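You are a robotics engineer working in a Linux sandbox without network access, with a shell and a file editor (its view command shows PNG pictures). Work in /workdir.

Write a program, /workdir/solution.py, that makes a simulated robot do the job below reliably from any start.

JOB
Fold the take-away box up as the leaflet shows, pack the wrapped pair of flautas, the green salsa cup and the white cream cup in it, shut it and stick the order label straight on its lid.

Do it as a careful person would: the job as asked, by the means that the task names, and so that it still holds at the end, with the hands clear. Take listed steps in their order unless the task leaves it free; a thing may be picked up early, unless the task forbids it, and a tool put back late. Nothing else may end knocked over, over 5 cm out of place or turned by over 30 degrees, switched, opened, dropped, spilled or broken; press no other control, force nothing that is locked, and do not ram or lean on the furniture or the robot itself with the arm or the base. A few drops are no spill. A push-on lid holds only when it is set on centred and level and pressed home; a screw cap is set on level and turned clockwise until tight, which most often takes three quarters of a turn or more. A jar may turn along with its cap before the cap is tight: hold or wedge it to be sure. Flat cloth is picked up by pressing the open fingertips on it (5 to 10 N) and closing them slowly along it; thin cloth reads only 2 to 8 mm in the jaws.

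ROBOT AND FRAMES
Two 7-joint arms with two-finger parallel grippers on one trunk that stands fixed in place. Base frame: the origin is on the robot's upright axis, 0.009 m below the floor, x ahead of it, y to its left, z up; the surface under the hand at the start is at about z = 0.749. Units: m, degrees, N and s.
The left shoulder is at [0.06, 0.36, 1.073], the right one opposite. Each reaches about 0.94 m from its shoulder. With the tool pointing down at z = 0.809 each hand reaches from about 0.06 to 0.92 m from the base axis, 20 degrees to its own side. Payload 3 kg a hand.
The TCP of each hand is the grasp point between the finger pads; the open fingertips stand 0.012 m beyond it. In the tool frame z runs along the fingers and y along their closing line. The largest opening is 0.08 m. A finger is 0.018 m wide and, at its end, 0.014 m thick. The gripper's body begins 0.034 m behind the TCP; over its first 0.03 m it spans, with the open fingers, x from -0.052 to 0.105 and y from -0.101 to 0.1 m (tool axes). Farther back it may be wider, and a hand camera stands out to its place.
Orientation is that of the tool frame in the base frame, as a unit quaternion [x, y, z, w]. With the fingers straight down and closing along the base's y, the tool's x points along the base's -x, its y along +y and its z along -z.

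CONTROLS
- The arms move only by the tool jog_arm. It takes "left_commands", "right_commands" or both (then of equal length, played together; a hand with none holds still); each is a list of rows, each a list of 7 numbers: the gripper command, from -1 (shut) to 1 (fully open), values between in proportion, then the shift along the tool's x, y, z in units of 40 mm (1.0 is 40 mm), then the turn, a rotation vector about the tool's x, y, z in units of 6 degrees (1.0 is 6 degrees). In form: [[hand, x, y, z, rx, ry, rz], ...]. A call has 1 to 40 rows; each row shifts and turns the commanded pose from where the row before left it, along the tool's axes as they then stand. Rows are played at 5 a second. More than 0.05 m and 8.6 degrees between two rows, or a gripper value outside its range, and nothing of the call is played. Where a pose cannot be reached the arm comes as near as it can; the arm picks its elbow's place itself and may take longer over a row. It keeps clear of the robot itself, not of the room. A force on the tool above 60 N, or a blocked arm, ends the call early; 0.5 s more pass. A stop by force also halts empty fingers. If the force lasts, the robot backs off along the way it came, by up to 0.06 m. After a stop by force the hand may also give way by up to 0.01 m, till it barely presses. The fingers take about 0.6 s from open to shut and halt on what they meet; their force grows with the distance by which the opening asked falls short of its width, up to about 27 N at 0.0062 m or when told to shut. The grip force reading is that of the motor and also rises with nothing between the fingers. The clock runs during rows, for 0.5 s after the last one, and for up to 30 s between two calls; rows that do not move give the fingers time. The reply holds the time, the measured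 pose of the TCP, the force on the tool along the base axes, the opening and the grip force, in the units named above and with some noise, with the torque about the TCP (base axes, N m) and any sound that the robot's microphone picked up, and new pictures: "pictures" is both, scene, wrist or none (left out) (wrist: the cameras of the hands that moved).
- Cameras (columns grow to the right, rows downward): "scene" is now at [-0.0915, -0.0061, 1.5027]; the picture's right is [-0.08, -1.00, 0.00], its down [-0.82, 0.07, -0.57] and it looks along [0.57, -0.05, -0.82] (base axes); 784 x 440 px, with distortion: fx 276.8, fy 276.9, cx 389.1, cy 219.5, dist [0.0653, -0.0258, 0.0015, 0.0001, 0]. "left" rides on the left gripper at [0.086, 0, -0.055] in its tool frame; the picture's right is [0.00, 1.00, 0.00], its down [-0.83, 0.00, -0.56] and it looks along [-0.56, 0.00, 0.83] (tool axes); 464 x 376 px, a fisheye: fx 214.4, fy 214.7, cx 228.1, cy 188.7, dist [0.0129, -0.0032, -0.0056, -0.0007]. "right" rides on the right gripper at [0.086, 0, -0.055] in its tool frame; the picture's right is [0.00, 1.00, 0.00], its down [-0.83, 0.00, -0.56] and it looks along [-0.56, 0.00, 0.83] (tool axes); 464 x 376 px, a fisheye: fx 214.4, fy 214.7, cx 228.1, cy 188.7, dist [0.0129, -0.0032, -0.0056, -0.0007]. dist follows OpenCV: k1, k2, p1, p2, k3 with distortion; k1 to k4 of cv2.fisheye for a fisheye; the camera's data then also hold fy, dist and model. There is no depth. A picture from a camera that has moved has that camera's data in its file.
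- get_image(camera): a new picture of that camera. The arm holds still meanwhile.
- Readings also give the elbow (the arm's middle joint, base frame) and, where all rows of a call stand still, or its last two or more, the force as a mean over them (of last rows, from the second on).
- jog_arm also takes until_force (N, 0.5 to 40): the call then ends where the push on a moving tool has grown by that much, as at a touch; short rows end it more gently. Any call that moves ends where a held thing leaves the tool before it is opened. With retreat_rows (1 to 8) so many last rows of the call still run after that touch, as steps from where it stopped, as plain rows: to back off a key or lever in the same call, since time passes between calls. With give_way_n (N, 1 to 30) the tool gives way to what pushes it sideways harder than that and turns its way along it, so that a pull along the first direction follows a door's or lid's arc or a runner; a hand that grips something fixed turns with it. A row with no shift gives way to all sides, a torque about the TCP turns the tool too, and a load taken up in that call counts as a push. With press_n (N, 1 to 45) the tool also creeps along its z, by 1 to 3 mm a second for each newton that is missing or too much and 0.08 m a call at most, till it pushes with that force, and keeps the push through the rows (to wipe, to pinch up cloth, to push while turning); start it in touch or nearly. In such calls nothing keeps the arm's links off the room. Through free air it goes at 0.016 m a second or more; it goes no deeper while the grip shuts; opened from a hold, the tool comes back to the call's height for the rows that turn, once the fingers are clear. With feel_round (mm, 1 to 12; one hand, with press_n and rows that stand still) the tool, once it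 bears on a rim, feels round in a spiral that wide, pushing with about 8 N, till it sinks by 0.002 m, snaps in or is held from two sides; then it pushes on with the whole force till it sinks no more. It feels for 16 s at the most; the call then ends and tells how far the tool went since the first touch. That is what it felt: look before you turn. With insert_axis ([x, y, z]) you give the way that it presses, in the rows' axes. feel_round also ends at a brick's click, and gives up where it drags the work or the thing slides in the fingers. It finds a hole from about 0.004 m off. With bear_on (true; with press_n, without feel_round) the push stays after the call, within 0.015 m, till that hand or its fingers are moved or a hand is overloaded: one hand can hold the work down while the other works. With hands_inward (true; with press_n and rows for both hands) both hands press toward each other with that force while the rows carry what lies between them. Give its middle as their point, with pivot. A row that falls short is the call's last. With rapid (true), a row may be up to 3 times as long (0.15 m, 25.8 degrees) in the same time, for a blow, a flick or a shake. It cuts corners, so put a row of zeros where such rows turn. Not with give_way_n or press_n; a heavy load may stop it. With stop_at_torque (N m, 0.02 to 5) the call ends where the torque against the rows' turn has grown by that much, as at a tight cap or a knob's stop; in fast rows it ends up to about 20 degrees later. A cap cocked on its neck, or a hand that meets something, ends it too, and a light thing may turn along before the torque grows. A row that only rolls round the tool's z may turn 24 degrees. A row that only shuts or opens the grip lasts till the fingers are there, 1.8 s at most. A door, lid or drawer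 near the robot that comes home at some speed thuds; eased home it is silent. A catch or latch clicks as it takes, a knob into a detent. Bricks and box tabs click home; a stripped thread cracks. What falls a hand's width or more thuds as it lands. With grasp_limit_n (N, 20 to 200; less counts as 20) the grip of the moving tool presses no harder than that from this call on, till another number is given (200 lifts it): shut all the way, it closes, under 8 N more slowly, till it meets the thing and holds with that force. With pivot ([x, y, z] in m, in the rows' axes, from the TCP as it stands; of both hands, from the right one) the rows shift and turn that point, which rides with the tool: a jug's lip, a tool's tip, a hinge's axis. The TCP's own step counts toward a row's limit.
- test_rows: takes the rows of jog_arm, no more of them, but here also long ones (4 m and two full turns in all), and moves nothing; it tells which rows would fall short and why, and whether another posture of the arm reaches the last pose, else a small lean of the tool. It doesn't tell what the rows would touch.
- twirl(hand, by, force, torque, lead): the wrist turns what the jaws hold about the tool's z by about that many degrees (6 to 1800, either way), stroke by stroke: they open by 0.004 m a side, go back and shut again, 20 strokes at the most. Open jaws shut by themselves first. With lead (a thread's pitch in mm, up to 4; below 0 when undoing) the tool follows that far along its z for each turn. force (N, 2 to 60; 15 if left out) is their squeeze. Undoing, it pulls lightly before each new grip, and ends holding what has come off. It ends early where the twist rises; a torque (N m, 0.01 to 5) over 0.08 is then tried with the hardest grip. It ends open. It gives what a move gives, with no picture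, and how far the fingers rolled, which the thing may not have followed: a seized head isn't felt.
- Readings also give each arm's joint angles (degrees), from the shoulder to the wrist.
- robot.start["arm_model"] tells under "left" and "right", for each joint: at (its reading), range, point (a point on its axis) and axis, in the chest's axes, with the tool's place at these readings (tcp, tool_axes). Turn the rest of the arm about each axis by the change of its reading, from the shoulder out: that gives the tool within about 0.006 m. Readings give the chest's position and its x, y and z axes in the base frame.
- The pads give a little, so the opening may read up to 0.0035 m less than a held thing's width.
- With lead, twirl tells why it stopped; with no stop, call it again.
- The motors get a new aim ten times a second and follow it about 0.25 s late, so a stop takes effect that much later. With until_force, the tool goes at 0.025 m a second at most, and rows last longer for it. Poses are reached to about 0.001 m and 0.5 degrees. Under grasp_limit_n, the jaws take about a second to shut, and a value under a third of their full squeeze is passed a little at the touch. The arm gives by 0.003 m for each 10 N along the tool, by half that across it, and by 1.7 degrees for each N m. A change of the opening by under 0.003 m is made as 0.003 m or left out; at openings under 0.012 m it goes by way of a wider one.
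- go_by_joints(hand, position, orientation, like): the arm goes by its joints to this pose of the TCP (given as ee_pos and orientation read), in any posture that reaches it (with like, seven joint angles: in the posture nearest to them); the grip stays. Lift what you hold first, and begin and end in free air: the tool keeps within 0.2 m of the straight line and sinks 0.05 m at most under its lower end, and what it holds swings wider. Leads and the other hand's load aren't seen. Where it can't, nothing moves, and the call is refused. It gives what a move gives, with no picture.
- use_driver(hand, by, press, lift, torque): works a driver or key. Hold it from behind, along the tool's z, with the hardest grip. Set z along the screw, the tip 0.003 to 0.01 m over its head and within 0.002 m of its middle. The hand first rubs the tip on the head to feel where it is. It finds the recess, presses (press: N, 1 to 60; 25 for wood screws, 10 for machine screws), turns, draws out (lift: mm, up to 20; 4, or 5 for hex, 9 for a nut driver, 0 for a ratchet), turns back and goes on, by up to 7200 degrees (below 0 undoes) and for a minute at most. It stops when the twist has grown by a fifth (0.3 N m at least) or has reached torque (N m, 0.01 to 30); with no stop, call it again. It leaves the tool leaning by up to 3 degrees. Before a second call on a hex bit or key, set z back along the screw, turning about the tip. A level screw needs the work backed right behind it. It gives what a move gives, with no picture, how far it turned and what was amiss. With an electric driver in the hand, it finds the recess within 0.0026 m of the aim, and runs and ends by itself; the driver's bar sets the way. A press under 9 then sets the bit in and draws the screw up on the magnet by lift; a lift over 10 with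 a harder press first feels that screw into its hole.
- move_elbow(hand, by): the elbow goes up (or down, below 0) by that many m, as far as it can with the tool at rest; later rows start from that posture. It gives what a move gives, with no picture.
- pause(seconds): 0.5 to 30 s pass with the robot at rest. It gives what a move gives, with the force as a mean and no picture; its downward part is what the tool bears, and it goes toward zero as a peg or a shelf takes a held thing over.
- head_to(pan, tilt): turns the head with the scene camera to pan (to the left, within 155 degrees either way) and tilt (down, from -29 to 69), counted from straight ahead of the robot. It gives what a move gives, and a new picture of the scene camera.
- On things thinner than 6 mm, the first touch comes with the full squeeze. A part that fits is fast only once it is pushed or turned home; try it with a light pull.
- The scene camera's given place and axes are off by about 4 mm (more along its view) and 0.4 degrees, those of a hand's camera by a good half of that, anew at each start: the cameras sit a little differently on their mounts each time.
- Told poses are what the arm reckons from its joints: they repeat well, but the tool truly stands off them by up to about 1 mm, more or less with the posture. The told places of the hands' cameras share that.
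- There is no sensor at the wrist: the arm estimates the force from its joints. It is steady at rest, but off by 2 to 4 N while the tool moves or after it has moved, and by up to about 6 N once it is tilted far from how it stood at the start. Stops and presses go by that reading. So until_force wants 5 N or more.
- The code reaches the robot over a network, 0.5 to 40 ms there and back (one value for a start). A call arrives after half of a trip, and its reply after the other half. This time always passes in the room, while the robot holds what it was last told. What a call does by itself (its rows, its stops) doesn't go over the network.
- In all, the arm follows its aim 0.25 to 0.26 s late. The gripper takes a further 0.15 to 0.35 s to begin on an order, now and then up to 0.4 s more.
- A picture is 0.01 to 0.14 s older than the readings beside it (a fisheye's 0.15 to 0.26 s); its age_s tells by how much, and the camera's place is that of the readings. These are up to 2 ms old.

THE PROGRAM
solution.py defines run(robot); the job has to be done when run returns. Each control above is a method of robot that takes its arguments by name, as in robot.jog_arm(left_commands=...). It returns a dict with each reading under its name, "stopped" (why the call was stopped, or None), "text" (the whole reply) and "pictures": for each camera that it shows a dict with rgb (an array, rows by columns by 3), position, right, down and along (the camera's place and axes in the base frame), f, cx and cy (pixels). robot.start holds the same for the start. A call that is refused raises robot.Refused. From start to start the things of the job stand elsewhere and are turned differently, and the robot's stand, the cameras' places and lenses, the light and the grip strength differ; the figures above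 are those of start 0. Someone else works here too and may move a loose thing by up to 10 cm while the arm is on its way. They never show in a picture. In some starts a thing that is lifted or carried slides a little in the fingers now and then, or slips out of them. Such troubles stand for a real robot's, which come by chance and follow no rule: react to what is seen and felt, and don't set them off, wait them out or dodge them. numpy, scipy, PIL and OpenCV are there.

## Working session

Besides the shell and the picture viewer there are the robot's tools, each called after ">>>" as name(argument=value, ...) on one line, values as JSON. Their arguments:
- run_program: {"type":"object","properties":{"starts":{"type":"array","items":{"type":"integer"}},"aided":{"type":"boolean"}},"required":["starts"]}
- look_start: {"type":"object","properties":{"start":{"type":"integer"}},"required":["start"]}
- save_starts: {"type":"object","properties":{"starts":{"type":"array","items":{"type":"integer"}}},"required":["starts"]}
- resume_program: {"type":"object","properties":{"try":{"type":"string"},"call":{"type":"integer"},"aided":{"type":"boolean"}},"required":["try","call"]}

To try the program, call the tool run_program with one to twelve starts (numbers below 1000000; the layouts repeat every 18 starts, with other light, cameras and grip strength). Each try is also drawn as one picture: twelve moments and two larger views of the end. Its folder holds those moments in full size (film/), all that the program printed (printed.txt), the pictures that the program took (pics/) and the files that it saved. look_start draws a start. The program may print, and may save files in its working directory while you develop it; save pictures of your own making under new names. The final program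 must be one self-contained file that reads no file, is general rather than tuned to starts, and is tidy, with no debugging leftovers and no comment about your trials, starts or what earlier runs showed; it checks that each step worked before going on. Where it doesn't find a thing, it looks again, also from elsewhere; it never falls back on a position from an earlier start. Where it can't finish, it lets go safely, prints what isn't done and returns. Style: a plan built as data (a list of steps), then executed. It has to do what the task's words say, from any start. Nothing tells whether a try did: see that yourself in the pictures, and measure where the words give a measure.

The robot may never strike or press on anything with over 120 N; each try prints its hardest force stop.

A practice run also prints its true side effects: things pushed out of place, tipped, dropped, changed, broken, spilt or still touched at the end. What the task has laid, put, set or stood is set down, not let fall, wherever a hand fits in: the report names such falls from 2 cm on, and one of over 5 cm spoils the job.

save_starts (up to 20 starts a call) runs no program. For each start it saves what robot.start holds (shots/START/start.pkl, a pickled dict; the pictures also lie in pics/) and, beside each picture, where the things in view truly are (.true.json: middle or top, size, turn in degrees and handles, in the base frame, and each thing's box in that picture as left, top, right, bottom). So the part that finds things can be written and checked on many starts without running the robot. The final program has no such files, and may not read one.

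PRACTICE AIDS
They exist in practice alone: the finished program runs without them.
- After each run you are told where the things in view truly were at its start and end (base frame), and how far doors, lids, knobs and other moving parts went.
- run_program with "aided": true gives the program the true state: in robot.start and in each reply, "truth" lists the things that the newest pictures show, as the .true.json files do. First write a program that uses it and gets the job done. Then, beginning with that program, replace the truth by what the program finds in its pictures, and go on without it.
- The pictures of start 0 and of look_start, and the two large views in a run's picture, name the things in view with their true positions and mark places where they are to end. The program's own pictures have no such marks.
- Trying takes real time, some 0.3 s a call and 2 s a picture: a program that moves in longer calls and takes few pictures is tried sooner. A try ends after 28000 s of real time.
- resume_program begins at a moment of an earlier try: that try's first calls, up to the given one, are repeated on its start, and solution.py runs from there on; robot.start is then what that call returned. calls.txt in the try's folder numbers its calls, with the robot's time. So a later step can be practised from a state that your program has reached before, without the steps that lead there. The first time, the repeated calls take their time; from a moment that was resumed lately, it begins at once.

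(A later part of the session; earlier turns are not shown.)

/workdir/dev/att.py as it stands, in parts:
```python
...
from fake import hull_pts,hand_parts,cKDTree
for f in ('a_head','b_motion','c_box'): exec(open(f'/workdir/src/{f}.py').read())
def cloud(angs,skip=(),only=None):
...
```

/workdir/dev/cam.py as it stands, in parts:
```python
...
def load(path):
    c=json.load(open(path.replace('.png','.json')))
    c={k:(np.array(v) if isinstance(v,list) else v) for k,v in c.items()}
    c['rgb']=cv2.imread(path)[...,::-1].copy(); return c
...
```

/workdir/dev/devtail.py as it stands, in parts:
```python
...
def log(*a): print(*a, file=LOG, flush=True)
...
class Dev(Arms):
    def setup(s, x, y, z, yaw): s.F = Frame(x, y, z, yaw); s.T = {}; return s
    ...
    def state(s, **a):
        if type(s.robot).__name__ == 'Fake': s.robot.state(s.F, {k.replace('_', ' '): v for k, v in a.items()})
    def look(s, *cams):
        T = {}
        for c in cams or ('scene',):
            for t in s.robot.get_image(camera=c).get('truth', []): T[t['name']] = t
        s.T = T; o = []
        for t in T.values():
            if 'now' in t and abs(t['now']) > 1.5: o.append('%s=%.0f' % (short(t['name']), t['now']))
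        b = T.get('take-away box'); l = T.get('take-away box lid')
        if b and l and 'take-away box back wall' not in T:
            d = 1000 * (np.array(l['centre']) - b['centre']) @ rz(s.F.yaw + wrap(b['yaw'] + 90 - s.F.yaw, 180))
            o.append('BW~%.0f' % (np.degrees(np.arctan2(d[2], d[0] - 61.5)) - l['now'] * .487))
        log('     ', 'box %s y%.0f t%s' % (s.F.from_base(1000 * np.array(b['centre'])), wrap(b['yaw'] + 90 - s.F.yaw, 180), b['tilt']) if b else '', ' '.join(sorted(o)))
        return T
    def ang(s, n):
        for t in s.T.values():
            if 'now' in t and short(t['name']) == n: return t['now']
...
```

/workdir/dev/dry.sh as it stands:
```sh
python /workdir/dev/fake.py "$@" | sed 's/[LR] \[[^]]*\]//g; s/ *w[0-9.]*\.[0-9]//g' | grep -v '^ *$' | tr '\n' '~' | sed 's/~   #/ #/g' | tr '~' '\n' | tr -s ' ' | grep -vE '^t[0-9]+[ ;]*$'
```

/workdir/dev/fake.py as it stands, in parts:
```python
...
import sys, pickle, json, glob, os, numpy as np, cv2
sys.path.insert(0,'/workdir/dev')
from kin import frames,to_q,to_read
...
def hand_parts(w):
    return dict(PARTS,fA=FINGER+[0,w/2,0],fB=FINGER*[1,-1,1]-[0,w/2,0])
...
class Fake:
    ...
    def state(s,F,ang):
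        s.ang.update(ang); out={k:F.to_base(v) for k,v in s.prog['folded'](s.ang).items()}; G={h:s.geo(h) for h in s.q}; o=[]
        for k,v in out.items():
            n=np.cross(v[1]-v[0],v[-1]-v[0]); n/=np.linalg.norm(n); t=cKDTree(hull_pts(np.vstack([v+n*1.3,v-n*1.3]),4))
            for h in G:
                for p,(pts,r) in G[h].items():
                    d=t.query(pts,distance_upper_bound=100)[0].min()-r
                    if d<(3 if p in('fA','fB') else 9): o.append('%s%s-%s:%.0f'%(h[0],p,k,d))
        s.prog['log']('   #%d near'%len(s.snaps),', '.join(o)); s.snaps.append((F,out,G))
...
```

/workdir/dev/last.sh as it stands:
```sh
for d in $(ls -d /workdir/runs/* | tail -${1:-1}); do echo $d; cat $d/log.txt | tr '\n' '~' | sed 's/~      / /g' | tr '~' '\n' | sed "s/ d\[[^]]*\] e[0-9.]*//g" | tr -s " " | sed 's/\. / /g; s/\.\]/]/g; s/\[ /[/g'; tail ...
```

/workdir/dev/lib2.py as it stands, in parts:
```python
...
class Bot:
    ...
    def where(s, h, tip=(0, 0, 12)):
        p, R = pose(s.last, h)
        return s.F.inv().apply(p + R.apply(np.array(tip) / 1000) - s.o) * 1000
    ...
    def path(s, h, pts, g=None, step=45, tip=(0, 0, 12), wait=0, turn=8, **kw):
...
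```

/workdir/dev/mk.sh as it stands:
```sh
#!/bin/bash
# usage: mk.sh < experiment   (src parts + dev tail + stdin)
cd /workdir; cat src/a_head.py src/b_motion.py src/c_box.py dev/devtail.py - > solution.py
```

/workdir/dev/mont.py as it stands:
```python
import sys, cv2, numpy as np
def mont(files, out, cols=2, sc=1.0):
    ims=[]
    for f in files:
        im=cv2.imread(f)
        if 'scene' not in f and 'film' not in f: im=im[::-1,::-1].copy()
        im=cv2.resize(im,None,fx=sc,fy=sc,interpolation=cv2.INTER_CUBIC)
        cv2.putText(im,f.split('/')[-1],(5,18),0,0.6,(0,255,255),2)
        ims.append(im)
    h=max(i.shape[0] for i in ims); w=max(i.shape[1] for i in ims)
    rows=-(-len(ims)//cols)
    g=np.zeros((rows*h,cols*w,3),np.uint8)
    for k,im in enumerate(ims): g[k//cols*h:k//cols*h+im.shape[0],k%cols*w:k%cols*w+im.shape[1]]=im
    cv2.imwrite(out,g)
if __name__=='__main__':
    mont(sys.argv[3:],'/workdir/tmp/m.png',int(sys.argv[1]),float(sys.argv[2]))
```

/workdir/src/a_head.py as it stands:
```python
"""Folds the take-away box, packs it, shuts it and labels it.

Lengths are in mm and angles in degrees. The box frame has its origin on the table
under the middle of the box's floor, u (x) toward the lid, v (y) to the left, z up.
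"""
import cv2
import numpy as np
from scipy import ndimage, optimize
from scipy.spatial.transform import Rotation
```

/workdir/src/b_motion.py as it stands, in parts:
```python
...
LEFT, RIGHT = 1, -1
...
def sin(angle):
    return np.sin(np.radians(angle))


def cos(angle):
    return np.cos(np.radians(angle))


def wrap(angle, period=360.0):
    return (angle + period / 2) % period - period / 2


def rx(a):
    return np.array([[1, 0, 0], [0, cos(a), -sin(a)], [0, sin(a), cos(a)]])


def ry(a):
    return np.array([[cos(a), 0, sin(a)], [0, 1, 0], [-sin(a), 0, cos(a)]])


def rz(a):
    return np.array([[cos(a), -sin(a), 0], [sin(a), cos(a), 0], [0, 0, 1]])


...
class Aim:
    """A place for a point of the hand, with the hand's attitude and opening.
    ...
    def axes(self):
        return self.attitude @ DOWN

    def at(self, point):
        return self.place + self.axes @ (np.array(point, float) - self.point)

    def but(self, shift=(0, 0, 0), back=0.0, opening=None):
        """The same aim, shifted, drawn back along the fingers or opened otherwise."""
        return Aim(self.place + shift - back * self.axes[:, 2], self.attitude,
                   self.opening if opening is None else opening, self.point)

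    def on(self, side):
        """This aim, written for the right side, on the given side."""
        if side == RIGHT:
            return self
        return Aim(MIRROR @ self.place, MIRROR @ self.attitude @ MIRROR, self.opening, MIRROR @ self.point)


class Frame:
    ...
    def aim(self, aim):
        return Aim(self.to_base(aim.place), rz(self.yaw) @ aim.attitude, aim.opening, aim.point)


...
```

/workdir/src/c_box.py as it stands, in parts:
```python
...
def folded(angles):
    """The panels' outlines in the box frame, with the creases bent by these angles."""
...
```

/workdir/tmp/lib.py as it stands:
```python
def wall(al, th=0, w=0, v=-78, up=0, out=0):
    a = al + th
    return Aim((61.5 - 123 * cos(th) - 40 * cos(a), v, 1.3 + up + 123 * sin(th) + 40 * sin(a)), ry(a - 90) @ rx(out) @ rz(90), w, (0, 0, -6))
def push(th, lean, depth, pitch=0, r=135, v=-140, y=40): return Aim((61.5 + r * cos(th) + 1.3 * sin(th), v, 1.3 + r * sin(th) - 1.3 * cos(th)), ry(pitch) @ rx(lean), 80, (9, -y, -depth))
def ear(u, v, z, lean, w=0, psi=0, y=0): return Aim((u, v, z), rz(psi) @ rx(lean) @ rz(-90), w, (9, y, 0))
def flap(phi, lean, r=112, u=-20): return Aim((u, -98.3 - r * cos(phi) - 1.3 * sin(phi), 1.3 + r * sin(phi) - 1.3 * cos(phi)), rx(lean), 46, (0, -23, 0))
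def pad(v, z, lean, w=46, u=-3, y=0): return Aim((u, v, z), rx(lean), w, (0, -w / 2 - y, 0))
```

>>> resume_program(try="035_start14", call=25, aided=true)

```text
start 14: the program ran to its end; ended at 119 s after 27 calls; force stops 0; side effects: order box left inner is still touched; picture: runs/036_start14/film.png
truly, at the start (base frame, m): take-away box middle [0.506, -0.002, 0.741], turned -96.0 degrees; wrapped pair of flautas middle [0.502, 0.328, 0.76], turned -78.0 degrees; take-away box inside top [0.509, -0.003, 0.743], turned -96.0 degrees; green salsa cup middle [0.4, 0.346, 0.76], turned -78.0 degrees; white cream cup middle [0.415, 0.272, 0.76], turned -78.0 degrees; order label middle [0.583, -0.401, 0.815], turned -75.0 degrees; take-away box right wall top middle [0.487, -0.166, 0.741], turned to 0.0 degrees (shut 90.0, open 0.0); take-away box right outer wall middle [0.491, -0.131, 0.741], turned to 0.0 degrees (shut 90.0, open 0.0); take-away box right inner wall middle [0.483, -0.2, 0.741], turned to 0.0 degrees (shut 90.0, open 0.0); take-away box left inner wall middle [0.528, 0.196, 0.741], turned to 0.0 degrees (shut 90.0, open 0.0); pink prep board middle [0.447, 0.317, 0.743], turned -78.0 degrees; take-away box right back ear middle [0.583, -0.134, 0.741], turned to 0.0 degrees (shut 90.0, open 0.0); take-away box left wall top middle [0.524, 0.162, 0.741], turned to 0.0 degrees (shut 90.0, open 0.0); take-away box left outer wall middle [0.52, 0.127, 0.741], turned to 0.0 degrees (shut 90.0, open 0.0); take-away box right front ear middle [0.401, -0.113, 0.741], turned to -0.0 degrees (shut 90.0, open 0.0); take-away box left front ear middle [0.428, 0.13, 0.741], turned to -0.0 degrees (shut 90.0, open 0.0)
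truly, at the end (base frame, m): take-away box middle [0.492, -0.055, 0.741], turned -87.0 degrees; wrapped pair of flautas middle [0.502, 0.328, 0.76], turned -78.0 degrees; take-away box inside top [0.496, -0.055, 0.743], turned -87.0 degrees; green salsa cup middle [0.4, 0.346, 0.76], turned -78.0 degrees; white cream cup middle [0.415, 0.272, 0.76], turned -78.0 degrees; order label middle [0.583, -0.401, 0.815], turned -75.0 degrees; take-away box left inner wall middle [0.483, 0.144, 0.741], turned to 0.1 degrees (shut 90.0, open 0.0); take-away box left wall top middle [0.485, 0.11, 0.741], turned to -0.1 degrees (shut 90.0, open 0.0); take-away box front wall middle [0.421, -0.058, 0.771], turned to 71.5 degrees (shut 90.0, open 0.0); take-away box left outer wall middle [0.486, 0.075, 0.741], turned to -0.0 degrees (shut 90.0, open 0.0); take-away box right front ear middle [0.426, -0.18, 0.77], turned to -1.3 degrees (shut 90.0, open 0.0); take-away box left front ear middle [0.416, 0.064, 0.77], turned to 0.0 degrees (shut 90.0, open 0.0); take-away box left back ear middle [0.558, 0.071, 0.77], turned to -1.0 degrees (shut 90.0, open 0.0); pink prep board middle [0.447, 0.317, 0.743], turned -78.0 degrees; take-away box left lid wing middle [0.571, 0.059, 0.862], turned to 0.2 degrees (shut 90.0, open 0.0); take-away box right outer wall middle [0.498, -0.185, 0.741], turned to 0.0 degrees (shut 90.0, open 0.0)
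truly, parts that move: take-away box right wall top turns from 90 (shut) to 0 (open) degrees: 0 at the start, 0 to 0 on the way, -0 at the end; take-away box right outer wall turns from 90 (shut) to 0 (open) degrees: 0 at the start, 0 to 0.7 on the way, 0 at the end; take-away box right inner wall turns from 90 (shut) to 0 (open) degrees: 0 at the start, 0 to 0 on the way, 0 at the end; take-away box left inner wall turns from 90 (shut) to 0 (open) degrees: 0 at the start, 0 to 0.1 on the way, 0.1 at the end; take-away box right back ear turns from 90 (shut) to 0 (open) degrees: 0 at the start, -7.5 to 0 on the way, -1 at the end; take-away box left wall top turns from 90 (shut) to 0 (open) degrees: 0 at the start, -0.1 to 0 on the way, -0.1 at the end; take-away box left outer wall turns from 90 (shut) to 0 (open) degrees: 0 at the start, 0 to 0.6 on the way, -0 at the end; take-away box right front ear turns from 90 (shut) to 0 (open) degrees: -0 at the start, -2.9 to -0 on the way, -1.3 at the end
```

```bash
cd /workdir && dev/last.sh | cut -c1-220
```

```text
/workdir/runs/036_start14
t53 R [-112 -40 42] w24.2 F[-1.9 0.8 0.1] box [0 -1 1] y0 t0 FW=49
t55 R [-29.5 -40 32.9] w0.9 F[-4.4 0.5 2.4] box [12 0 1] y3 t0 BW=72 FW=121
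t56 R [-112 -40 42] w0.9 F[0.4 -0.4 -0.9] box [12 0 1] y2 t0 FW=63
t58 R [-29.5 -40 32.9] w0.9 F[-4 0.6 2.2] box [12 0 1] y2 t0 BW=72 FW=122
t60 R [-112 -40 42] w0.9 F[-0.7 -0.2 -0.6] box [12 0 1] y2 t0 FW=64
t61 R [-29.5 -40 32.9] w0.9 F[-3.1 -1 4 ] box [12 0 1] y3 t0 BW=72 FW=121
t66 R [-112 -40 42] w0.9 F[1.2 -0.1 1.8] box [12 0 1] y3 t0 FW=70
t68 R [-29.5 -40 32.9] w0.9 F[-3.2 -0.3 4.1] box [12 0 1] y3 t0 BW=72 FW=121
t80 R [-112 -40 42] w0.9 F[1.2 -0.2 0.6] box [12 0 1] y3 t0 FW=71
t81 R [-29.5 -40 32.9] w0.9 F[-3.1 -0.1 2 ] box [12 0 1] y3 t0 BW=72 FW=122
t108 R [-112 -40 42] w0.9 F[-1.3 -0.7 -1.1] box [12 0 1] y3 t0 FW=72 box [12 0 1] y3 t0 FW=72
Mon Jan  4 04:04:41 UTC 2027
```

```bash
cd /workdir
cat >> tmp/lib.py <<'EOF'
def over(g, zo, u=-3, r=42):
    dv, dz = 7.5 + r * sin(g), 65 + r * cos(g) - zo
    return pad(-100.5, zo, np.degrees(np.arctan2(dz, dv)), np.hypot(dv, dz), u)
EOF
cat > tmp/e37.py <<'EOF'
def main(robot):
    B = Dev(robot).setup(482, -56, 740, -1)
    L = lambda *a, **k: B.L(*[x.on(LEFT) for x in a], **k)
    L(pad(-66, 86, 55), speed=60, wait=5); B.look('left', 'scene')
    L(pad(-150, 105, 55), pad(-185, 110, 45, 20), speed=100); B.look('left', 'scene')
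    L(pad(-185, 80, 45, 20), pad(-150, 72, 50, 30), speed=100); B.look('left')
    L(pad(-120, 55, 52, 55), over(45, 50), speed=60); B.look('left')
    for g, zo in ((70, 50), (95, 48), (120, 44), (140, 33), (160, 25.5)):
        L(over(g, zo), speed=50, wait=1); B.look('left')
    L(pad(-95, 26, 0, 0), wait=8); B.look('left', 'scene')
    L(pad(-110, 26, 0, 30), wait=3); B.look('left', 'scene')
EOF
cat tmp/lib.py tmp/e37.py | dev/mk.sh
```

```text
(no output)
```

>>> resume_program(try="035_start14", call=61, aided=true)

```text
start 14: the program ran to its end; ended at 108 s after 19 calls; force stops 1, the hardest at 68 N; side effects: order box front is still touched; order box left side is still touched; order box left inner is still touched; picture: runs/037_start14/film.png
truly, at the start (base frame, m): take-away box middle [0.506, -0.002, 0.741], turned -96.0 degrees; wrapped pair of flautas middle [0.502, 0.328, 0.76], turned -78.0 degrees; take-away box inside top [0.509, -0.003, 0.743], turned -96.0 degrees; green salsa cup middle [0.4, 0.346, 0.76], turned -78.0 degrees; white cream cup middle [0.415, 0.272, 0.76], turned -78.0 degrees; order label middle [0.583, -0.401, 0.815], turned -75.0 degrees; take-away box right wall top middle [0.487, -0.166, 0.741], turned to 0.0 degrees (shut 90.0, open 0.0); take-away box right outer wall middle [0.491, -0.131, 0.741], turned to 0.0 degrees (shut 90.0, open 0.0); take-away box right inner wall middle [0.483, -0.2, 0.741], turned to 0.0 degrees (shut 90.0, open 0.0); take-away box left inner wall middle [0.528, 0.196, 0.741], turned to 0.0 degrees (shut 90.0, open 0.0); pink prep board middle [0.447, 0.317, 0.743], turned -78.0 degrees; take-away box right back ear middle [0.583, -0.134, 0.741],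 turned to 0.0 degrees (shut 90.0, open 0.0); take-away box left wall top middle [0.524, 0.162, 0.741], turned to 0.0 degrees (shut 90.0, open 0.0); take-away box left outer wall middle [0.52, 0.127, 0.741], turned to 0.0 degrees (shut 90.0, open 0.0); take-away box right front ear middle [0.401, -0.113, 0.741], turned to -0.0 degrees (shut 90.0, open 0.0); take-away box left front ear middle [0.428, 0.13, 0.741], turned to -0.0 degrees (shut 90.0, open 0.0)
truly, at the end (base frame, m): take-away box middle [0.484, -0.059, 0.741], turned -91.0 degrees; wrapped pair of flautas middle [0.502, 0.328, 0.76], turned -78.0 degrees; take-away box inside top [0.488, -0.059, 0.743], turned -91.0 degrees; green salsa cup middle [0.4, 0.346, 0.76], turned -78.0 degrees; white cream cup middle [0.415, 0.272, 0.76], turned -78.0 degrees; order label middle [0.583, -0.401, 0.815], turned -75.0 degrees; take-away box left inner wall middle [0.485, 0.008, 0.801], turned to 96.3 degrees (shut 90.0, open 0.0); take-away box left wall top middle [0.486, 0.038, 0.808], turned to 11.2 degrees (shut 90.0, open 0.0); take-away box left outer wall middle [0.486, 0.039, 0.773], turned to 90.4 degrees (shut 90.0, open 0.0); take-away box right front ear middle [0.418, -0.18, 0.771], turned to -1.4 degrees (shut 90.0, open 0.0); take-away box left front ear middle [0.452, 0.037, 0.772], turned to 90.1 degrees (shut 90.0, open 0.0); take-away box left back ear middle [0.537, 0.034, 0.781], turned to 91.5 degrees (shut 90.0, open 0.0); take-away box front wall middle [0.422, -0.058, 0.772], turned to 89.1 degrees (shut 90.0, open 0.0); take-away box right outer wall middle [0.48, -0.189, 0.742], turned to 0.8 degrees (shut 90.0, open 0.0); take-away box right wall top middle [0.479, -0.224, 0.742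], turned to 0.0 degrees (shut 90.0, open 0.0); take-away box back wall middle [0.56, -0.061, 0.769], turned to 62.4 degrees (shut 90.0, open 0.0)
truly, parts that move: take-away box right wall top turns from 90 (shut) to 0 (open) degrees: 0 at the start, 0 to 0 on the way, 0 at the end; take-away box right outer wall turns from 90 (shut) to 0 (open) degrees: 0 at the start, 0 to 0.8 on the way, 0.8 at the end; take-away box right inner wall turns from 90 (shut) to 0 (open) degrees: 0 at the start, 0 to 0 on the way, -0 at the end; take-away box left inner wall turns from 90 (shut) to 0 (open) degrees: 0 at the start, -4.3 to 101.1 on the way, 96.3 at the end; take-away box right back ear turns from 90 (shut) to 0 (open) degrees: 0 at the start, -1 to 0 on the way, -1 at the end; take-away box left wall top turns from 90 (shut) to 0 (open) degrees: 0 at the start, -0.9 to 51.1 on the way, 11.2 at the end; take-away box left outer wall turns from 90 (shut) to 0 (open) degrees: 0 at the start, -4.9 to 91 on the way, 90.4 at the end; take-away box right front ear turns from 90 (shut) to 0 (open) degrees: -0 at the start, -1.5 to -0 on the way, -1.4 at the end
```

```bash
cd /workdir && dev/last.sh | cut -c1-220;  python dev/mont.py 3 0.9 $(ls runs/037_start14/pics/*left.png | tail -6)
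```

```text
/workdir/runs/037_start14
t95 L [-3 66 86] w46.0 F[0.1 4.1 10.2] box [1 -1 1] y0 t0 FW=89 LBE=97 LFE=90 LIW=29 LOW=90 LWT=43
t97 L [-3 185 110] w30.8 F[2.9 -0.7 3.2] box [-1 1 1] y1 t0 FW=89 LBE=65 LFE=86 LIW=8 LOW=46 LWT=21
t99 L [-3 150 72] w29.7 F[3.9 0.4 4.8] box [-1 -0 1] y1 t0 FW=89 LBE=65 LFE=85 LIW=28 LOW=37 LWT=51
t101 L [-3 100.5 50 ] w57.9 F[3.6 3.4 4.3] box [-1 -0 1] y1 t0 FW=90 LBE=96 LFE=90 LIW=17 LOW=90 LWT=37
t102 L [-3 100.5 50 ] w54.6 F[3.2 5.1 4.8] box [-1 -1 1] y0 t0 FW=90 LBE=97 LFE=90 LIW=35 LOW=90 LWT=42
t104 L [-3 100.5 48 ] w50.2 F[-1.2 9.3 11.8] box [0 -2 1] y0 t0 BW=62 FW=89 LBE=95 LFE=102 LIW=70 LOW=91 LWT=28
t106 L [-3 100.5 44 ] w45.5 F[-5.7 10.2 30.4] box [0 -2 1] y0 t0 BW=62 FW=89 LBE=92 LFE=107 LIW=95 LOW=91 LWT=13
t107 L [-3 100.5 33 ] w41.6 F[-10.7 3.7 52.6] box [0 -2 1] y0 t0 BW=62 FW=89 LBE=91 LFE=99 LIW=101 LOW=91 LWT=9
t108 L [-3 100.5 25.5] w46.9 F[-3 5.6 14.8] stopped in row 2 (left hand): the force on the tool passed its limit at 68 N (the readings are from after the stop); the commanded pose is now the measured one
TROUBLE stopped in row 2 (left hand): the force on the tool passed its limit at 68 N (the readings are from after the stop); the commanded pose is now the measured one
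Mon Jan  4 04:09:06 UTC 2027
```

View /workdir/tmp/m.png

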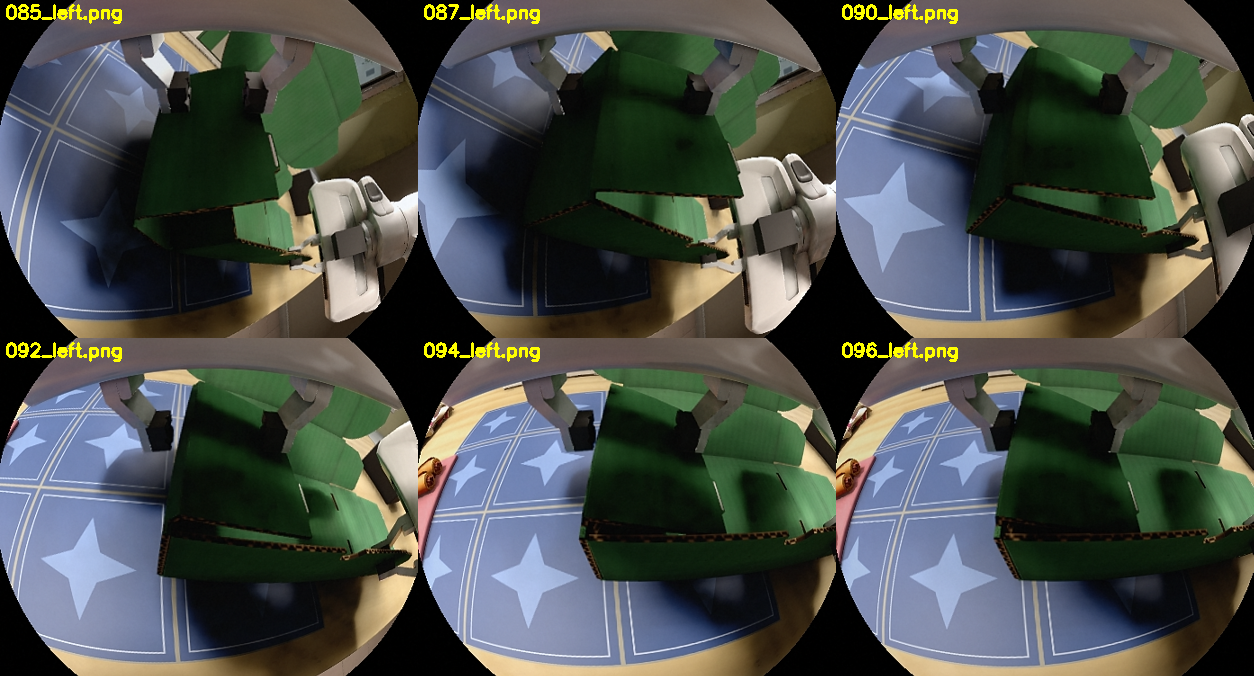

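>>> save_starts(starts=[32,50,68,86])

```text
shots/32: start.pkl, pics/000_scene.true.json, pics/000_right.true.json, pics/000_left.true.json
shots/50: start.pkl, pics/000_scene.true.json, pics/000_right.true.json, pics/000_left.true.json
shots/68: start.pkl, pics/000_scene.true.json, pics/000_right.true.json, pics/000_left.true.json
shots/86: start.pkl, pics/000_scene.true.json, pics/000_right.true.json, pics/000_left.true.json
```

```bash
cd /workdir && python - <<'EOF'
import json,glob
for n in (14,32,50,68,86):
    th={}
    for f in glob.glob(f'shots/{n}/pics/*.true.json'):
        for t in json.load(open(f))['things']: th[t['name']]=t
    print(n,[(th[k]['centre'],th[k]['yaw'],th[k]['size']) for k in ('take-away box','green salsa cup','order label')])
EOF
```

```text
14 [([0.506, -0.002, 0.741], -96.0, [0.196, 0.123, 0.003]), ([0.4, 0.346, 0.76], -78.0, [0.057, 0.057, 0.025]), ([0.583, -0.401, 0.815], -75.0, [0.076, 0.114, 0.0])]
32 [([0.506, -0.002, 0.741], -96.0, [0.196, 0.123, 0.003]), ([0.4, 0.346, 0.76], -78.0, [0.057, 0.057, 0.025]), ([0.583, -0.401, 0.815], -75.0, [0.076, 0.114, 0.0])]
50 [([0.506, -0.002, 0.741], -96.0, [0.196, 0.123, 0.003]), ([0.4, 0.346, 0.76], -78.0, [0.057, 0.057, 0.025]), ([0.583, -0.401, 0.815], -75.0, [0.076, 0.114, 0.0])]
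68 [([0.506, -0.002, 0.741], -96.0, [0.196, 0.123, 0.003]), ([0.4, 0.346, 0.76], -78.0, [0.057, 0.057, 0.025]), ([0.583, -0.401, 0.815], -75.0, [0.076, 0.114, 0.0])]
86 [([0.506, -0.002, 0.741], -96.0, [0.196, 0.123, 0.003]), ([0.4, 0.346, 0.76], -78.0, [0.057, 0.057, 0.025]), ([0.583, -0.401, 0.815], -75.0, [0.076, 0.114, 0.0])]
```

```bash
cd /workdir && python - <<'EOF'
s=open('dev/devtail.py').read()
s=s.replace("""        log('     ', 'box""","""        for n in ('left', 'right'):
            e = T.get('take-away box %s back ear' % n)
            if b and e and not l and 'take-away box back wall' not in T and b['tilt'] < 4:
                d = 1000 * (np.array(e['centre']) - b['centre']) @ rz(s.F.yaw + wrap(b['yaw'] + 90 - s.F.yaw, 180))
                o.append('BW~~%.0f' % (np.degrees(np.arctan2(d[2], d[0] - 61.5) - np.arctan2(27.5 * sin(e['now']), 30.7)))); break
        log('     ', 'box""")
open('dev/devtail.py','w').write(s)
EOF
cat >> tmp/lib.py <<'EOF'
def corner(u, v, z, w, psi, rho, lean=52): return Aim((u, v, z), rz(psi) @ ry(-rho) @ rx(lean) @ rz(-90), w, (9, -w / 2, 0))
EOF
cat > tmp/e38.py <<'EOF'
def side_fold(B):
    L = lambda *a, **k: B.L(*[x.on(LEFT) for x in a], **k)
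    L(pad(-60, 80, 55), speed=60, wait=8); B.look('left')
    L(pad(-150, 105, 55), pad(-175, 110, 45, 80), corner(8, -175, 75, 80, 0, 0, 40), corner(8, -160, 50, 80, 0, 0, 45), speed=120); B.look('left'); B.state(left_outer=48, left_top=25, left_inner=20)
    L(corner(8, -125, 50, 80, 6, -4, 50), corner(8, -103, 52, 80, 11, -8), speed=60); B.look('left'); B.state(left_outer=87)
    L(corner(-16, -102, 53, 80, 10, -8), speed=60); B.look('left'); B.state(back=90)
    L(corner(-16, -96, 53, 80, 7, -8), speed=30); B.look('left')
    L(corner(-16, -96, 53, 80, -10, -4), speed=30); B.look('left')
    L(corner(-12, -96, 53, 58, -10, 0), wait=1); B.look('left')
    L(corner(-12, -96, 53, 58, -5, 28)); B.look('left'); B.state()
    for g, zo, p in ((45, 53, 4.5), (70, 53, 4.5), (95, 51, 4.5), (120, 44, 4.5), (140, 33, 3), (160, 25.5, 1)):
        L(over(g, zo).but((0, p, 0)), speed=50, wait=1); B.look('left')
    L(pad(-95, 26, 0, 0), wait=8); B.look('left', 'scene')
    L(pad(-110, 26, 0, 30), wait=3); B.look('left', 'scene')
EOF
(cat tmp/lib.py tmp/first.py; sed -n '1,/L(pad(-72, 96, 55)/p' tmp/e26.py; echo "    side_fold(B)"; cat tmp/e38.py) | dev/mk.sh; bash dev/dry.sh 14 | sed 's/r[f][AB]-[a-z ]*:[0-9],*//g; s/joint:2(r6)//' | tail -17 | cut -c1-200
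(cat tmp/lib.py tmp/e38.py; echo "def main(robot): side_fold(Dev(robot).setup(482, -56.5, 740, -.5))") | dev/mk.sh
```

```text
t79 
t81 
t86  #10 near    
t87  #11 near   lbody-left wing:2, lfA-left outer:1,  
t88  #12 near   lfB-back:0, lcam-lid:6, rw5-tuck:-1, lfB-left back ear:1, lbody-left wing:6, lcam-left wing:2, lstalk-left wing:5, lknob-left wing:-1, lfA-left outer:1, lfB-left outer:1,  
t89 
t90 
t91 
t92  #13 near   rw5-tuck:-1, lfA-left front ear:1, lbody-left wing:1, lfA-left outer:1,  
t95 
t96 
t97 arms:35(body/block) 
t98 arms:17(body/block) 
t100 arms:19(body/block) 
t101 arms:27(body/block) 
t103 arms:38(body/block) 
t104 arms:38(body/block) 
```

```bash
cd /workdir && grep '^-1' runs/035_start14/joints.txt | tail -7 | sed 's/.*\] \[//'; (cat tmp/lib.py tmp/first.py; sed -n '1,/L(pad(-72, 96, 55)/p' tmp/e26.py; echo "    side_fold(B)"; cat tmp/e38.py) | dev/mk.sh; J=1 bash dev/dry.sh 14 12 13 | grep -E '^t(4[0-9]|5[0-5]|7[0-9]) ' | cut -c1-110
```

```text
-22.8, 34.1, 28.8, 115.8, 66.7, 56.9, -49.5]
1.6, 24.0, 36.1, 141.9, 109.8, -1.4, -168.3]
1.6, 23.8, 36.1, 142.1, 109.1, -1.4, -167.5]
27.2, 17.8, 8.0, 146.9, 75.4, 14.5, -128.9]
25.5, 15.6, -4.2, 133.4, 36.6, 53.4, -92.2]
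30.1, 18.6, 8.6, 144.1, 113.2, 8.0, -165.6]
26.0, 17.7, 9.2, 147.1, 75.3, 14.1, -128.6]
t43 [-23, 34, 29, 116, 67, 57, -49]
t47 [2, 24, 36, 142, 109, -1, -168] #2 near lfA-left inner:1, lfB-left inner:1
t48 [3, 24, 35, 142, 109, -1, -167]
t49 [-4, 22, 37, 150, 59, 5, -118]
t50 [30, 8, -4, 144, 1, 28, -65]
t55 [30, 19, 6, 146, 103, 27, 26] #3 near rfA-front:1, rfB-front:1, rfA-right front ear:1, rfB-right front ear
t71 [2, 16, 20, 134, 29, 50, -87]
t72 [20, 16, 6, 145, 72, 22, -44]
t73 food:12(lbody) [19, 17, 7, 144, 76, 23, -46]
t75 ; food:11(lbody) joint:3(r6) [14, 16, 9, 143, 86, 36, -57] [-31, 47, 68, 150, 68, -30, -140] #8 near rfA-f
t76 joint:3(r6) [11, 15, 9, 142, 90, 49, -61]
t77 joint:3(r6) [13, 14, 11, 140, 92, 46, -57]
t78 ; joint:2(r6) [15, 15, 12, 137, 93, 44, -56] [-31, 53, 67, 132, 109, -31, -183] #9 near rfA-front:1, rfB-f
t79 joint:2(r6) [17, 20, 14, 134, 97, 42, -57]
```

View /workdir/tmp/m.png

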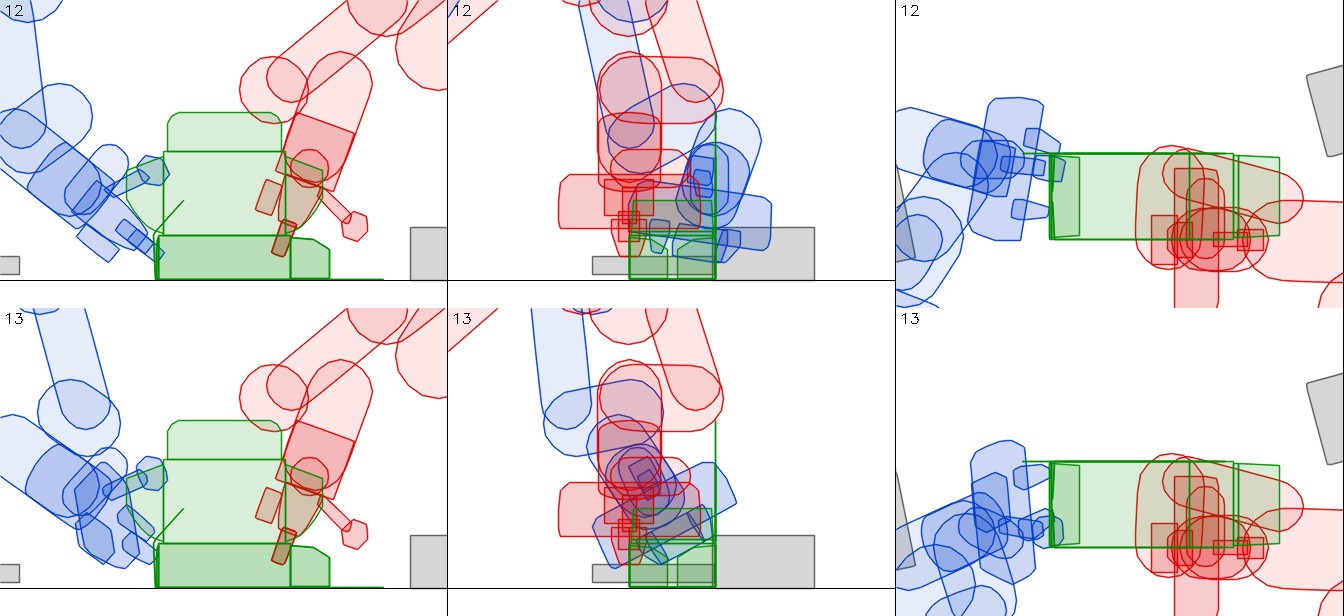

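```bash
cd /workdir
cat > dev/clr.py <<'EOF'
import sys; sys.path.insert(0,'/workdir/dev')
import numpy as np
from fake import hand_parts
exec(''.join(open('/workdir/src/'+f).read() for f in ('a_head.py','b_motion.py','c_box.py')))
np.set_printoptions(precision=1,suppress=True,linewidth=200)
def pdist(P,v):
    e1=v[1]-v[0]; e1/=np.linalg.norm(e1); n=np.cross(e1,v[len(v)//2+1]-v[0]); n/=np.linalg.norm(n); e2=np.cross(n,e1)
    q=(P-v[0])@np.array([e1,e2]).T; h=np.abs((P-v[0])@n); o=(v-v[0])@np.array([e1,e2]).T; o2=np.roll(o,-1,0); d=o2-o
    t=np.clip(((q[:,None]-o)*d).sum(2)/(d*d).sum(1),0,1); e=np.linalg.norm(q[:,None]-o-t[...,None]*d,axis=2).min(1)
    c=((o[:,1]>q[:,None,1])!=(o2[:,1]>q[:,None,1]))&(q[:,None,0]<o[:,0]+d[:,0]*(q[:,None,1]-o[:,1])/np.where(d[:,1]==0,1e-9,d[:,1]))
    return np.hypot(np.maximum(h-1.3,0),np.where(c.sum(1)%2,0,e))
def parts(aim): return {k:aim.at((0,0,0))+v@aim.axes.T for k,v in hand_parts(aim.opening).items()}
def near(aim,lim=10,**ang):
    out=folded({k.replace('_',' '):v for k,v in ang.items()}); r={}
    for p,P in parts(aim).items():
        if P[:,2].min()<lim: r[p,'table']=P[:,2].min()
        for k,v in out.items():
            if np.any(P.min(0)-v.max(0)>lim) or np.any(v.min(0)-P.max(0)>lim): continue
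            d=pdist(P,v).min()
            if d<lim: r[p,k]=d
    return r
def show(r): return ', '.join('%s-%s:%.0f'%(*k,d) for k,d in r.items())
EOF
python - <<'EOF'
exec(open('/workdir/dev/clr.py').read())
res=[]
for yaw,pt in ((-90,(-9,-53.5,0)),):
  for lean in (25,35,45,55):
    for rho in (22,28,34):
      for psi in (20,30,40):
        for v in (-125,-140,-155):
            a=Aim((0,v,2.6),rz(psi)@ry(-rho)@rx(lean)@rz(yaw),80,pt)
            P=parts(a)['fB']; P=P[P[:,1]>-150]; P=P[P[:,2]<np.where(P[:,1]>-95,64,np.minimum(59,59+(P[:,1]+127)*.6))]
            if not len(P): continue
            c=P[P[:,0].argmin()]; a=a.but((63.5-c[0],0,0))
            r=near(a,25,front=90,back=90); r={k:d for k,d in r.items() if k[0] not in('fA','fB') or k[1] in ('right wing','lid')}
            res.append((min(r.values()) if r else 25,lean,rho,psi,a.place,c[1:],show({k:d for k,d in r.items() if d<14})))
res.sort(key=lambda x:-x[0])
for r in res[:16]: print('%.1f'%r[0],*r[1:])
EOF
```

```text
3.5 25 34 40 [  78.3 -155.     2.6] [-148.7   12.3] body-table:10, body-right inner:8, cam-right wing:7, stalk-right wing:4
2.7 55 22 30 [  73.4 -155.     2.6] [-148.8   16.3] body-table:6, body-right inner:3, block-table:3, cam-right wing:3
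2.0 55 22 20 [  72.7 -155.     2.6] [-149.5   17.3] body-table:6, body-right inner:3, block-table:3, cam-right wing:2
1.9 55 22 40 [  71.8 -155.     2.6] [-148.5   17.6] body-table:6, body-right inner:6, block-table:3, cam-right wing:2
0.7 55 28 40 [  73.  -155.     2.6] [-149.5   17.3] body-table:1, body-right inner:3, block-table:6, cam-right wing:3
0.4 25 34 30 [  78.8 -155.     2.6] [-148.4   13.3] body-table:10, body-right inner:8, cam-right wing:1, stalk-right wing:0
0.0 25 22 20 [  91.  -125.     2.6] [-139.2   47.8] body-right back ear:0, body-right wing:9, cam-lid:0, cam-right wing:3, stalk-lid:10, stalk-right wing:10, wrist-right wing:10
0.0 25 22 20 [  89.4 -140.     2.6] [-149.5   40.1] body-right back ear:1, cam-lid:0, cam-right wing:0, stalk-lid:13, stalk-right wing:8
0.0 25 22 20 [  78.5 -155.     2.6] [-149.4   20.5] body-right back ear:12, cam-lid:0, cam-right wing:0, stalk-right wing:0
0.0 25 22 30 [  88.1 -125.     2.6] [-143.7   47.8] body-right back ear:0, body-right wing:12, cam-lid:0, cam-right wing:0, stalk-lid:1, stalk-right wing:0, wrist-right wing:12
0.0 25 22 30 [  85.4 -140.     2.6] [-149.7   35.4] body-right back ear:4, cam-lid:0, cam-right wing:0, stalk-lid:11, stalk-right wing:0
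0.0 25 22 30 [  77.6 -155.     2.6] [-148.8   16.9] cam-lid:0, cam-right wing:0, stalk-right wing:0
0.0 25 22 40 [  84.6 -125.     2.6] [-140.6   36.8] body-right back ear:0, cam-lid:0, cam-right wing:0, stalk-lid:0, stalk-right wing:0, wrist-right wing:13
0.0 25 22 40 [  81.5 -140.     2.6] [-149.3   29.1] body-right back ear:6, cam-lid:0, cam-right wing:0, stalk-lid:4, stalk-right wing:0
0.0 25 22 40 [  77.9 -155.     2.6] [-149.6   15.1] cam-lid:3, cam-right wing:0, stalk-right wing:0
0.0 25 28 20 [  95.2 -125.     2.6] [-140.7   44.3] body-right back ear:0, body-right wing:10, body-right top:14, body-right inner:14, cam-lid:0, cam-right wing:0, stalk-lid:3, stalk-right wing:1, wrist-right wing:6
```

```bash
cd /workdir && python - <<'EOF'
exec(open('/workdir/dev/clr.py').read())
res=[]
for yaw,pt,f,leans in ((-90,(-9,-53.5,0),'fA',(15,25,35,45)),(90,(9,53.5,0),'fB',(0,10,20))):
  for lean in leans:
    for rho in (18,26,34):
      for psi in (-20,0,15,30):
        for v in (-115,-130,-145):
            a=Aim((0,v,2.6),rz(psi)@ry(-rho)@rx(lean)@rz(yaw),80,pt)
            P=parts(a)[f]; P=P[P[:,1]>-150]; P=P[P[:,2]<np.where(P[:,1]>-95,64,np.minimum(59,59+(P[:,1]+127)*.6))]
            if not len(P): continue
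            c=P[P[:,0].argmin()]; a=a.but((63.5-c[0],0,0))
            r=near(a,25,front=70,back=90); r={k:d for k,d in r.items() if k[0] not in('fA','fB') or k[1] in ('right wing','lid')}
            res.append((min(r.values()) if r else 25,yaw,lean,rho,psi,a.place,c[1:],show({k:d for k,d in r.items() if d<14})))
res.sort(key=lambda x:-x[0])
for r in res[:14]: print('%.1f'%r[0],*r[1:])
EOF
```

```text
10.4 -90 45 18 0 [ -19.3 -145.     2.6] [-139.1   50.4] body-right front ear:11, block-table:13, block-right inner:10
10.4 -90 45 18 15 [ -14.4 -145.     2.6] [-126.8   58.9] body-right inner:13, block-table:13, block-right inner:10
8.5 -90 45 26 0 [ -15.  -145.     2.6] [-132.3   55. ] body-table:9, body-right front ear:11, body-right inner:10, block-right inner:13
5.9 -90 45 26 15 [  -8.2 -145.     2.6] [-116.8   58.8] body-table:9, body-right wing:12, body-right inner:6, block-right inner:13
4.8 -90 45 18 15 [ -14.4 -130.     2.6] [-111.8   58.9] body-right front ear:12, body-right back ear:7, body-right wing:5, body-right inner:13, block-table:13, block-right back ear:10, block-right inner:10, fA-right wing:13
4.4 -90 35 18 15 [ -13.1 -145.     2.6] [-121.9   58.9] body-right wing:4
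4.3 -90 45 18 30 [  -3.7 -145.     2.6] [-91.5  43.6] body-right back ear:4, body-right wing:6, body-right inner:13, block-table:13, block-right back ear:11, block-right inner:10, fA-right wing:12
3.3 -90 45 26 30 [   1.9 -145.     2.6] [-94.7  55. ] body-table:9, body-right back ear:12, body-right wing:3, body-right inner:6, block-right inner:13, fA-lid:10, fA-right wing:7
2.0 -90 35 18 0 [ -19.  -145.     2.6] [-139.6   51.2] body-right front ear:2
1.9 -90 35 26 0 [ -15.1 -145.     2.6] [-131.6   54.7] body-table:14, body-right front ear:2
1.4 -90 35 26 15 [  -7.9 -145.     2.6] [-114.8   58.4] body-table:14, body-right wing:1, body-right inner:11, fA-right wing:10
0.9 90 20 18 0 [ -19.  -145.     2.6] [-133.9   54.3] body-right front ear:1, body-right wing:1
0.2 -90 45 26 15 [  -8.2 -130.     2.6] [-101.8   58.8] body-table:9, body-right front ear:12, body-right wing:0, body-right top:12, body-right inner:6, block-right inner:13, fA-lid:13, fA-right wing:6
0.2 -90 25 18 0 [ -18.2 -145.     2.6] [-135.6   53.8] body-right front ear:0, body-right wing:8
```

```bash
cd /workdir && python - <<'EOF'
exec(open('/workdir/dev/clr.py').read())
res=[]
for lean in (45,52,59,66):
  for rho in (0,8,16,24,32):
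    for z in (30,36,42):
      for vin in (-89,):
        best=None
        for psi in range(0,40):
            a=Aim((64,vin,z),rz(psi)@ry(-rho)@rx(lean)@rz(-90),80,(9,40,0))
            P=parts(a)['fB']; P=P[P[:,2]<66]
            if not len(P) or P[:,1].max()<-99.6: break
        r=near(a,25,front=90,back=89,lid=3,right_outer=90,right_top=25,right_inner=20,right_front_ear=90,right_back_ear=90); r={k:d for k,d in r.items() if k[0] not in('fA','fB') or k[1] in ('right wing','lid')}
        res.append((min(r.values()) if r else 25,lean,rho,psi,a.place,a.at((9,-40,0)),show({k:d for k,d in r.items() if d<18})))
res.sort(key=lambda x:-x[0])
for r in res[:10]: print('%.1f'%r[0],*r[1:])
EOF
```

```text
12.7 59 0 8 [ 64. -89.  42.] [ -15.2 -100.1   42. ] body-right wing:15, block-table:15, cam-right wing:13, stalk-right wing:18
12.7 52 0 8 [ 64. -89.  30.] [ -15.2 -100.1   30. ] body-right wing:14, block-table:13, cam-right wing:15
10.7 52 0 8 [ 64. -89.  36.] [ -15.2 -100.1   36. ] body-right wing:11, cam-right wing:15, stalk-right wing:18
9.5 59 0 8 [ 64. -89.  36.] [ -15.2 -100.1   36. ] block-table:9, cam-right wing:13, stalk-right wing:18
8.4 52 8 8 [ 64. -89.  36.] [ -14.5 -100.    24.9] body-right wing:11, block-table:8
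7.3 52 8 8 [ 64. -89.  42.] [ -14.5 -100.    30.9] body-right wing:7, block-table:14, fA-right wing:14
7.1 52 0 8 [ 64. -89.  42.] [ -15.2 -100.1   42. ] body-right wing:7, cam-right wing:14, stalk-right wing:18, fA-right wing:14
6.6 66 0 8 [ 64. -89.  42.] [ -15.2 -100.1   42. ] block-table:7, cam-right wing:12, stalk-right wing:18
6.1 45 0 8 [ 64. -89.  30.] [ -15.2 -100.1   30. ] body-right wing:6, cam-right wing:17, wrist-right wing:11, fA-right wing:18
6.1 45 8 8 [ 64. -89.  30.] [ -14.5 -100.    18.9] body-right wing:6, block-table:12, wrist-right wing:17, fA-right wing:17
```

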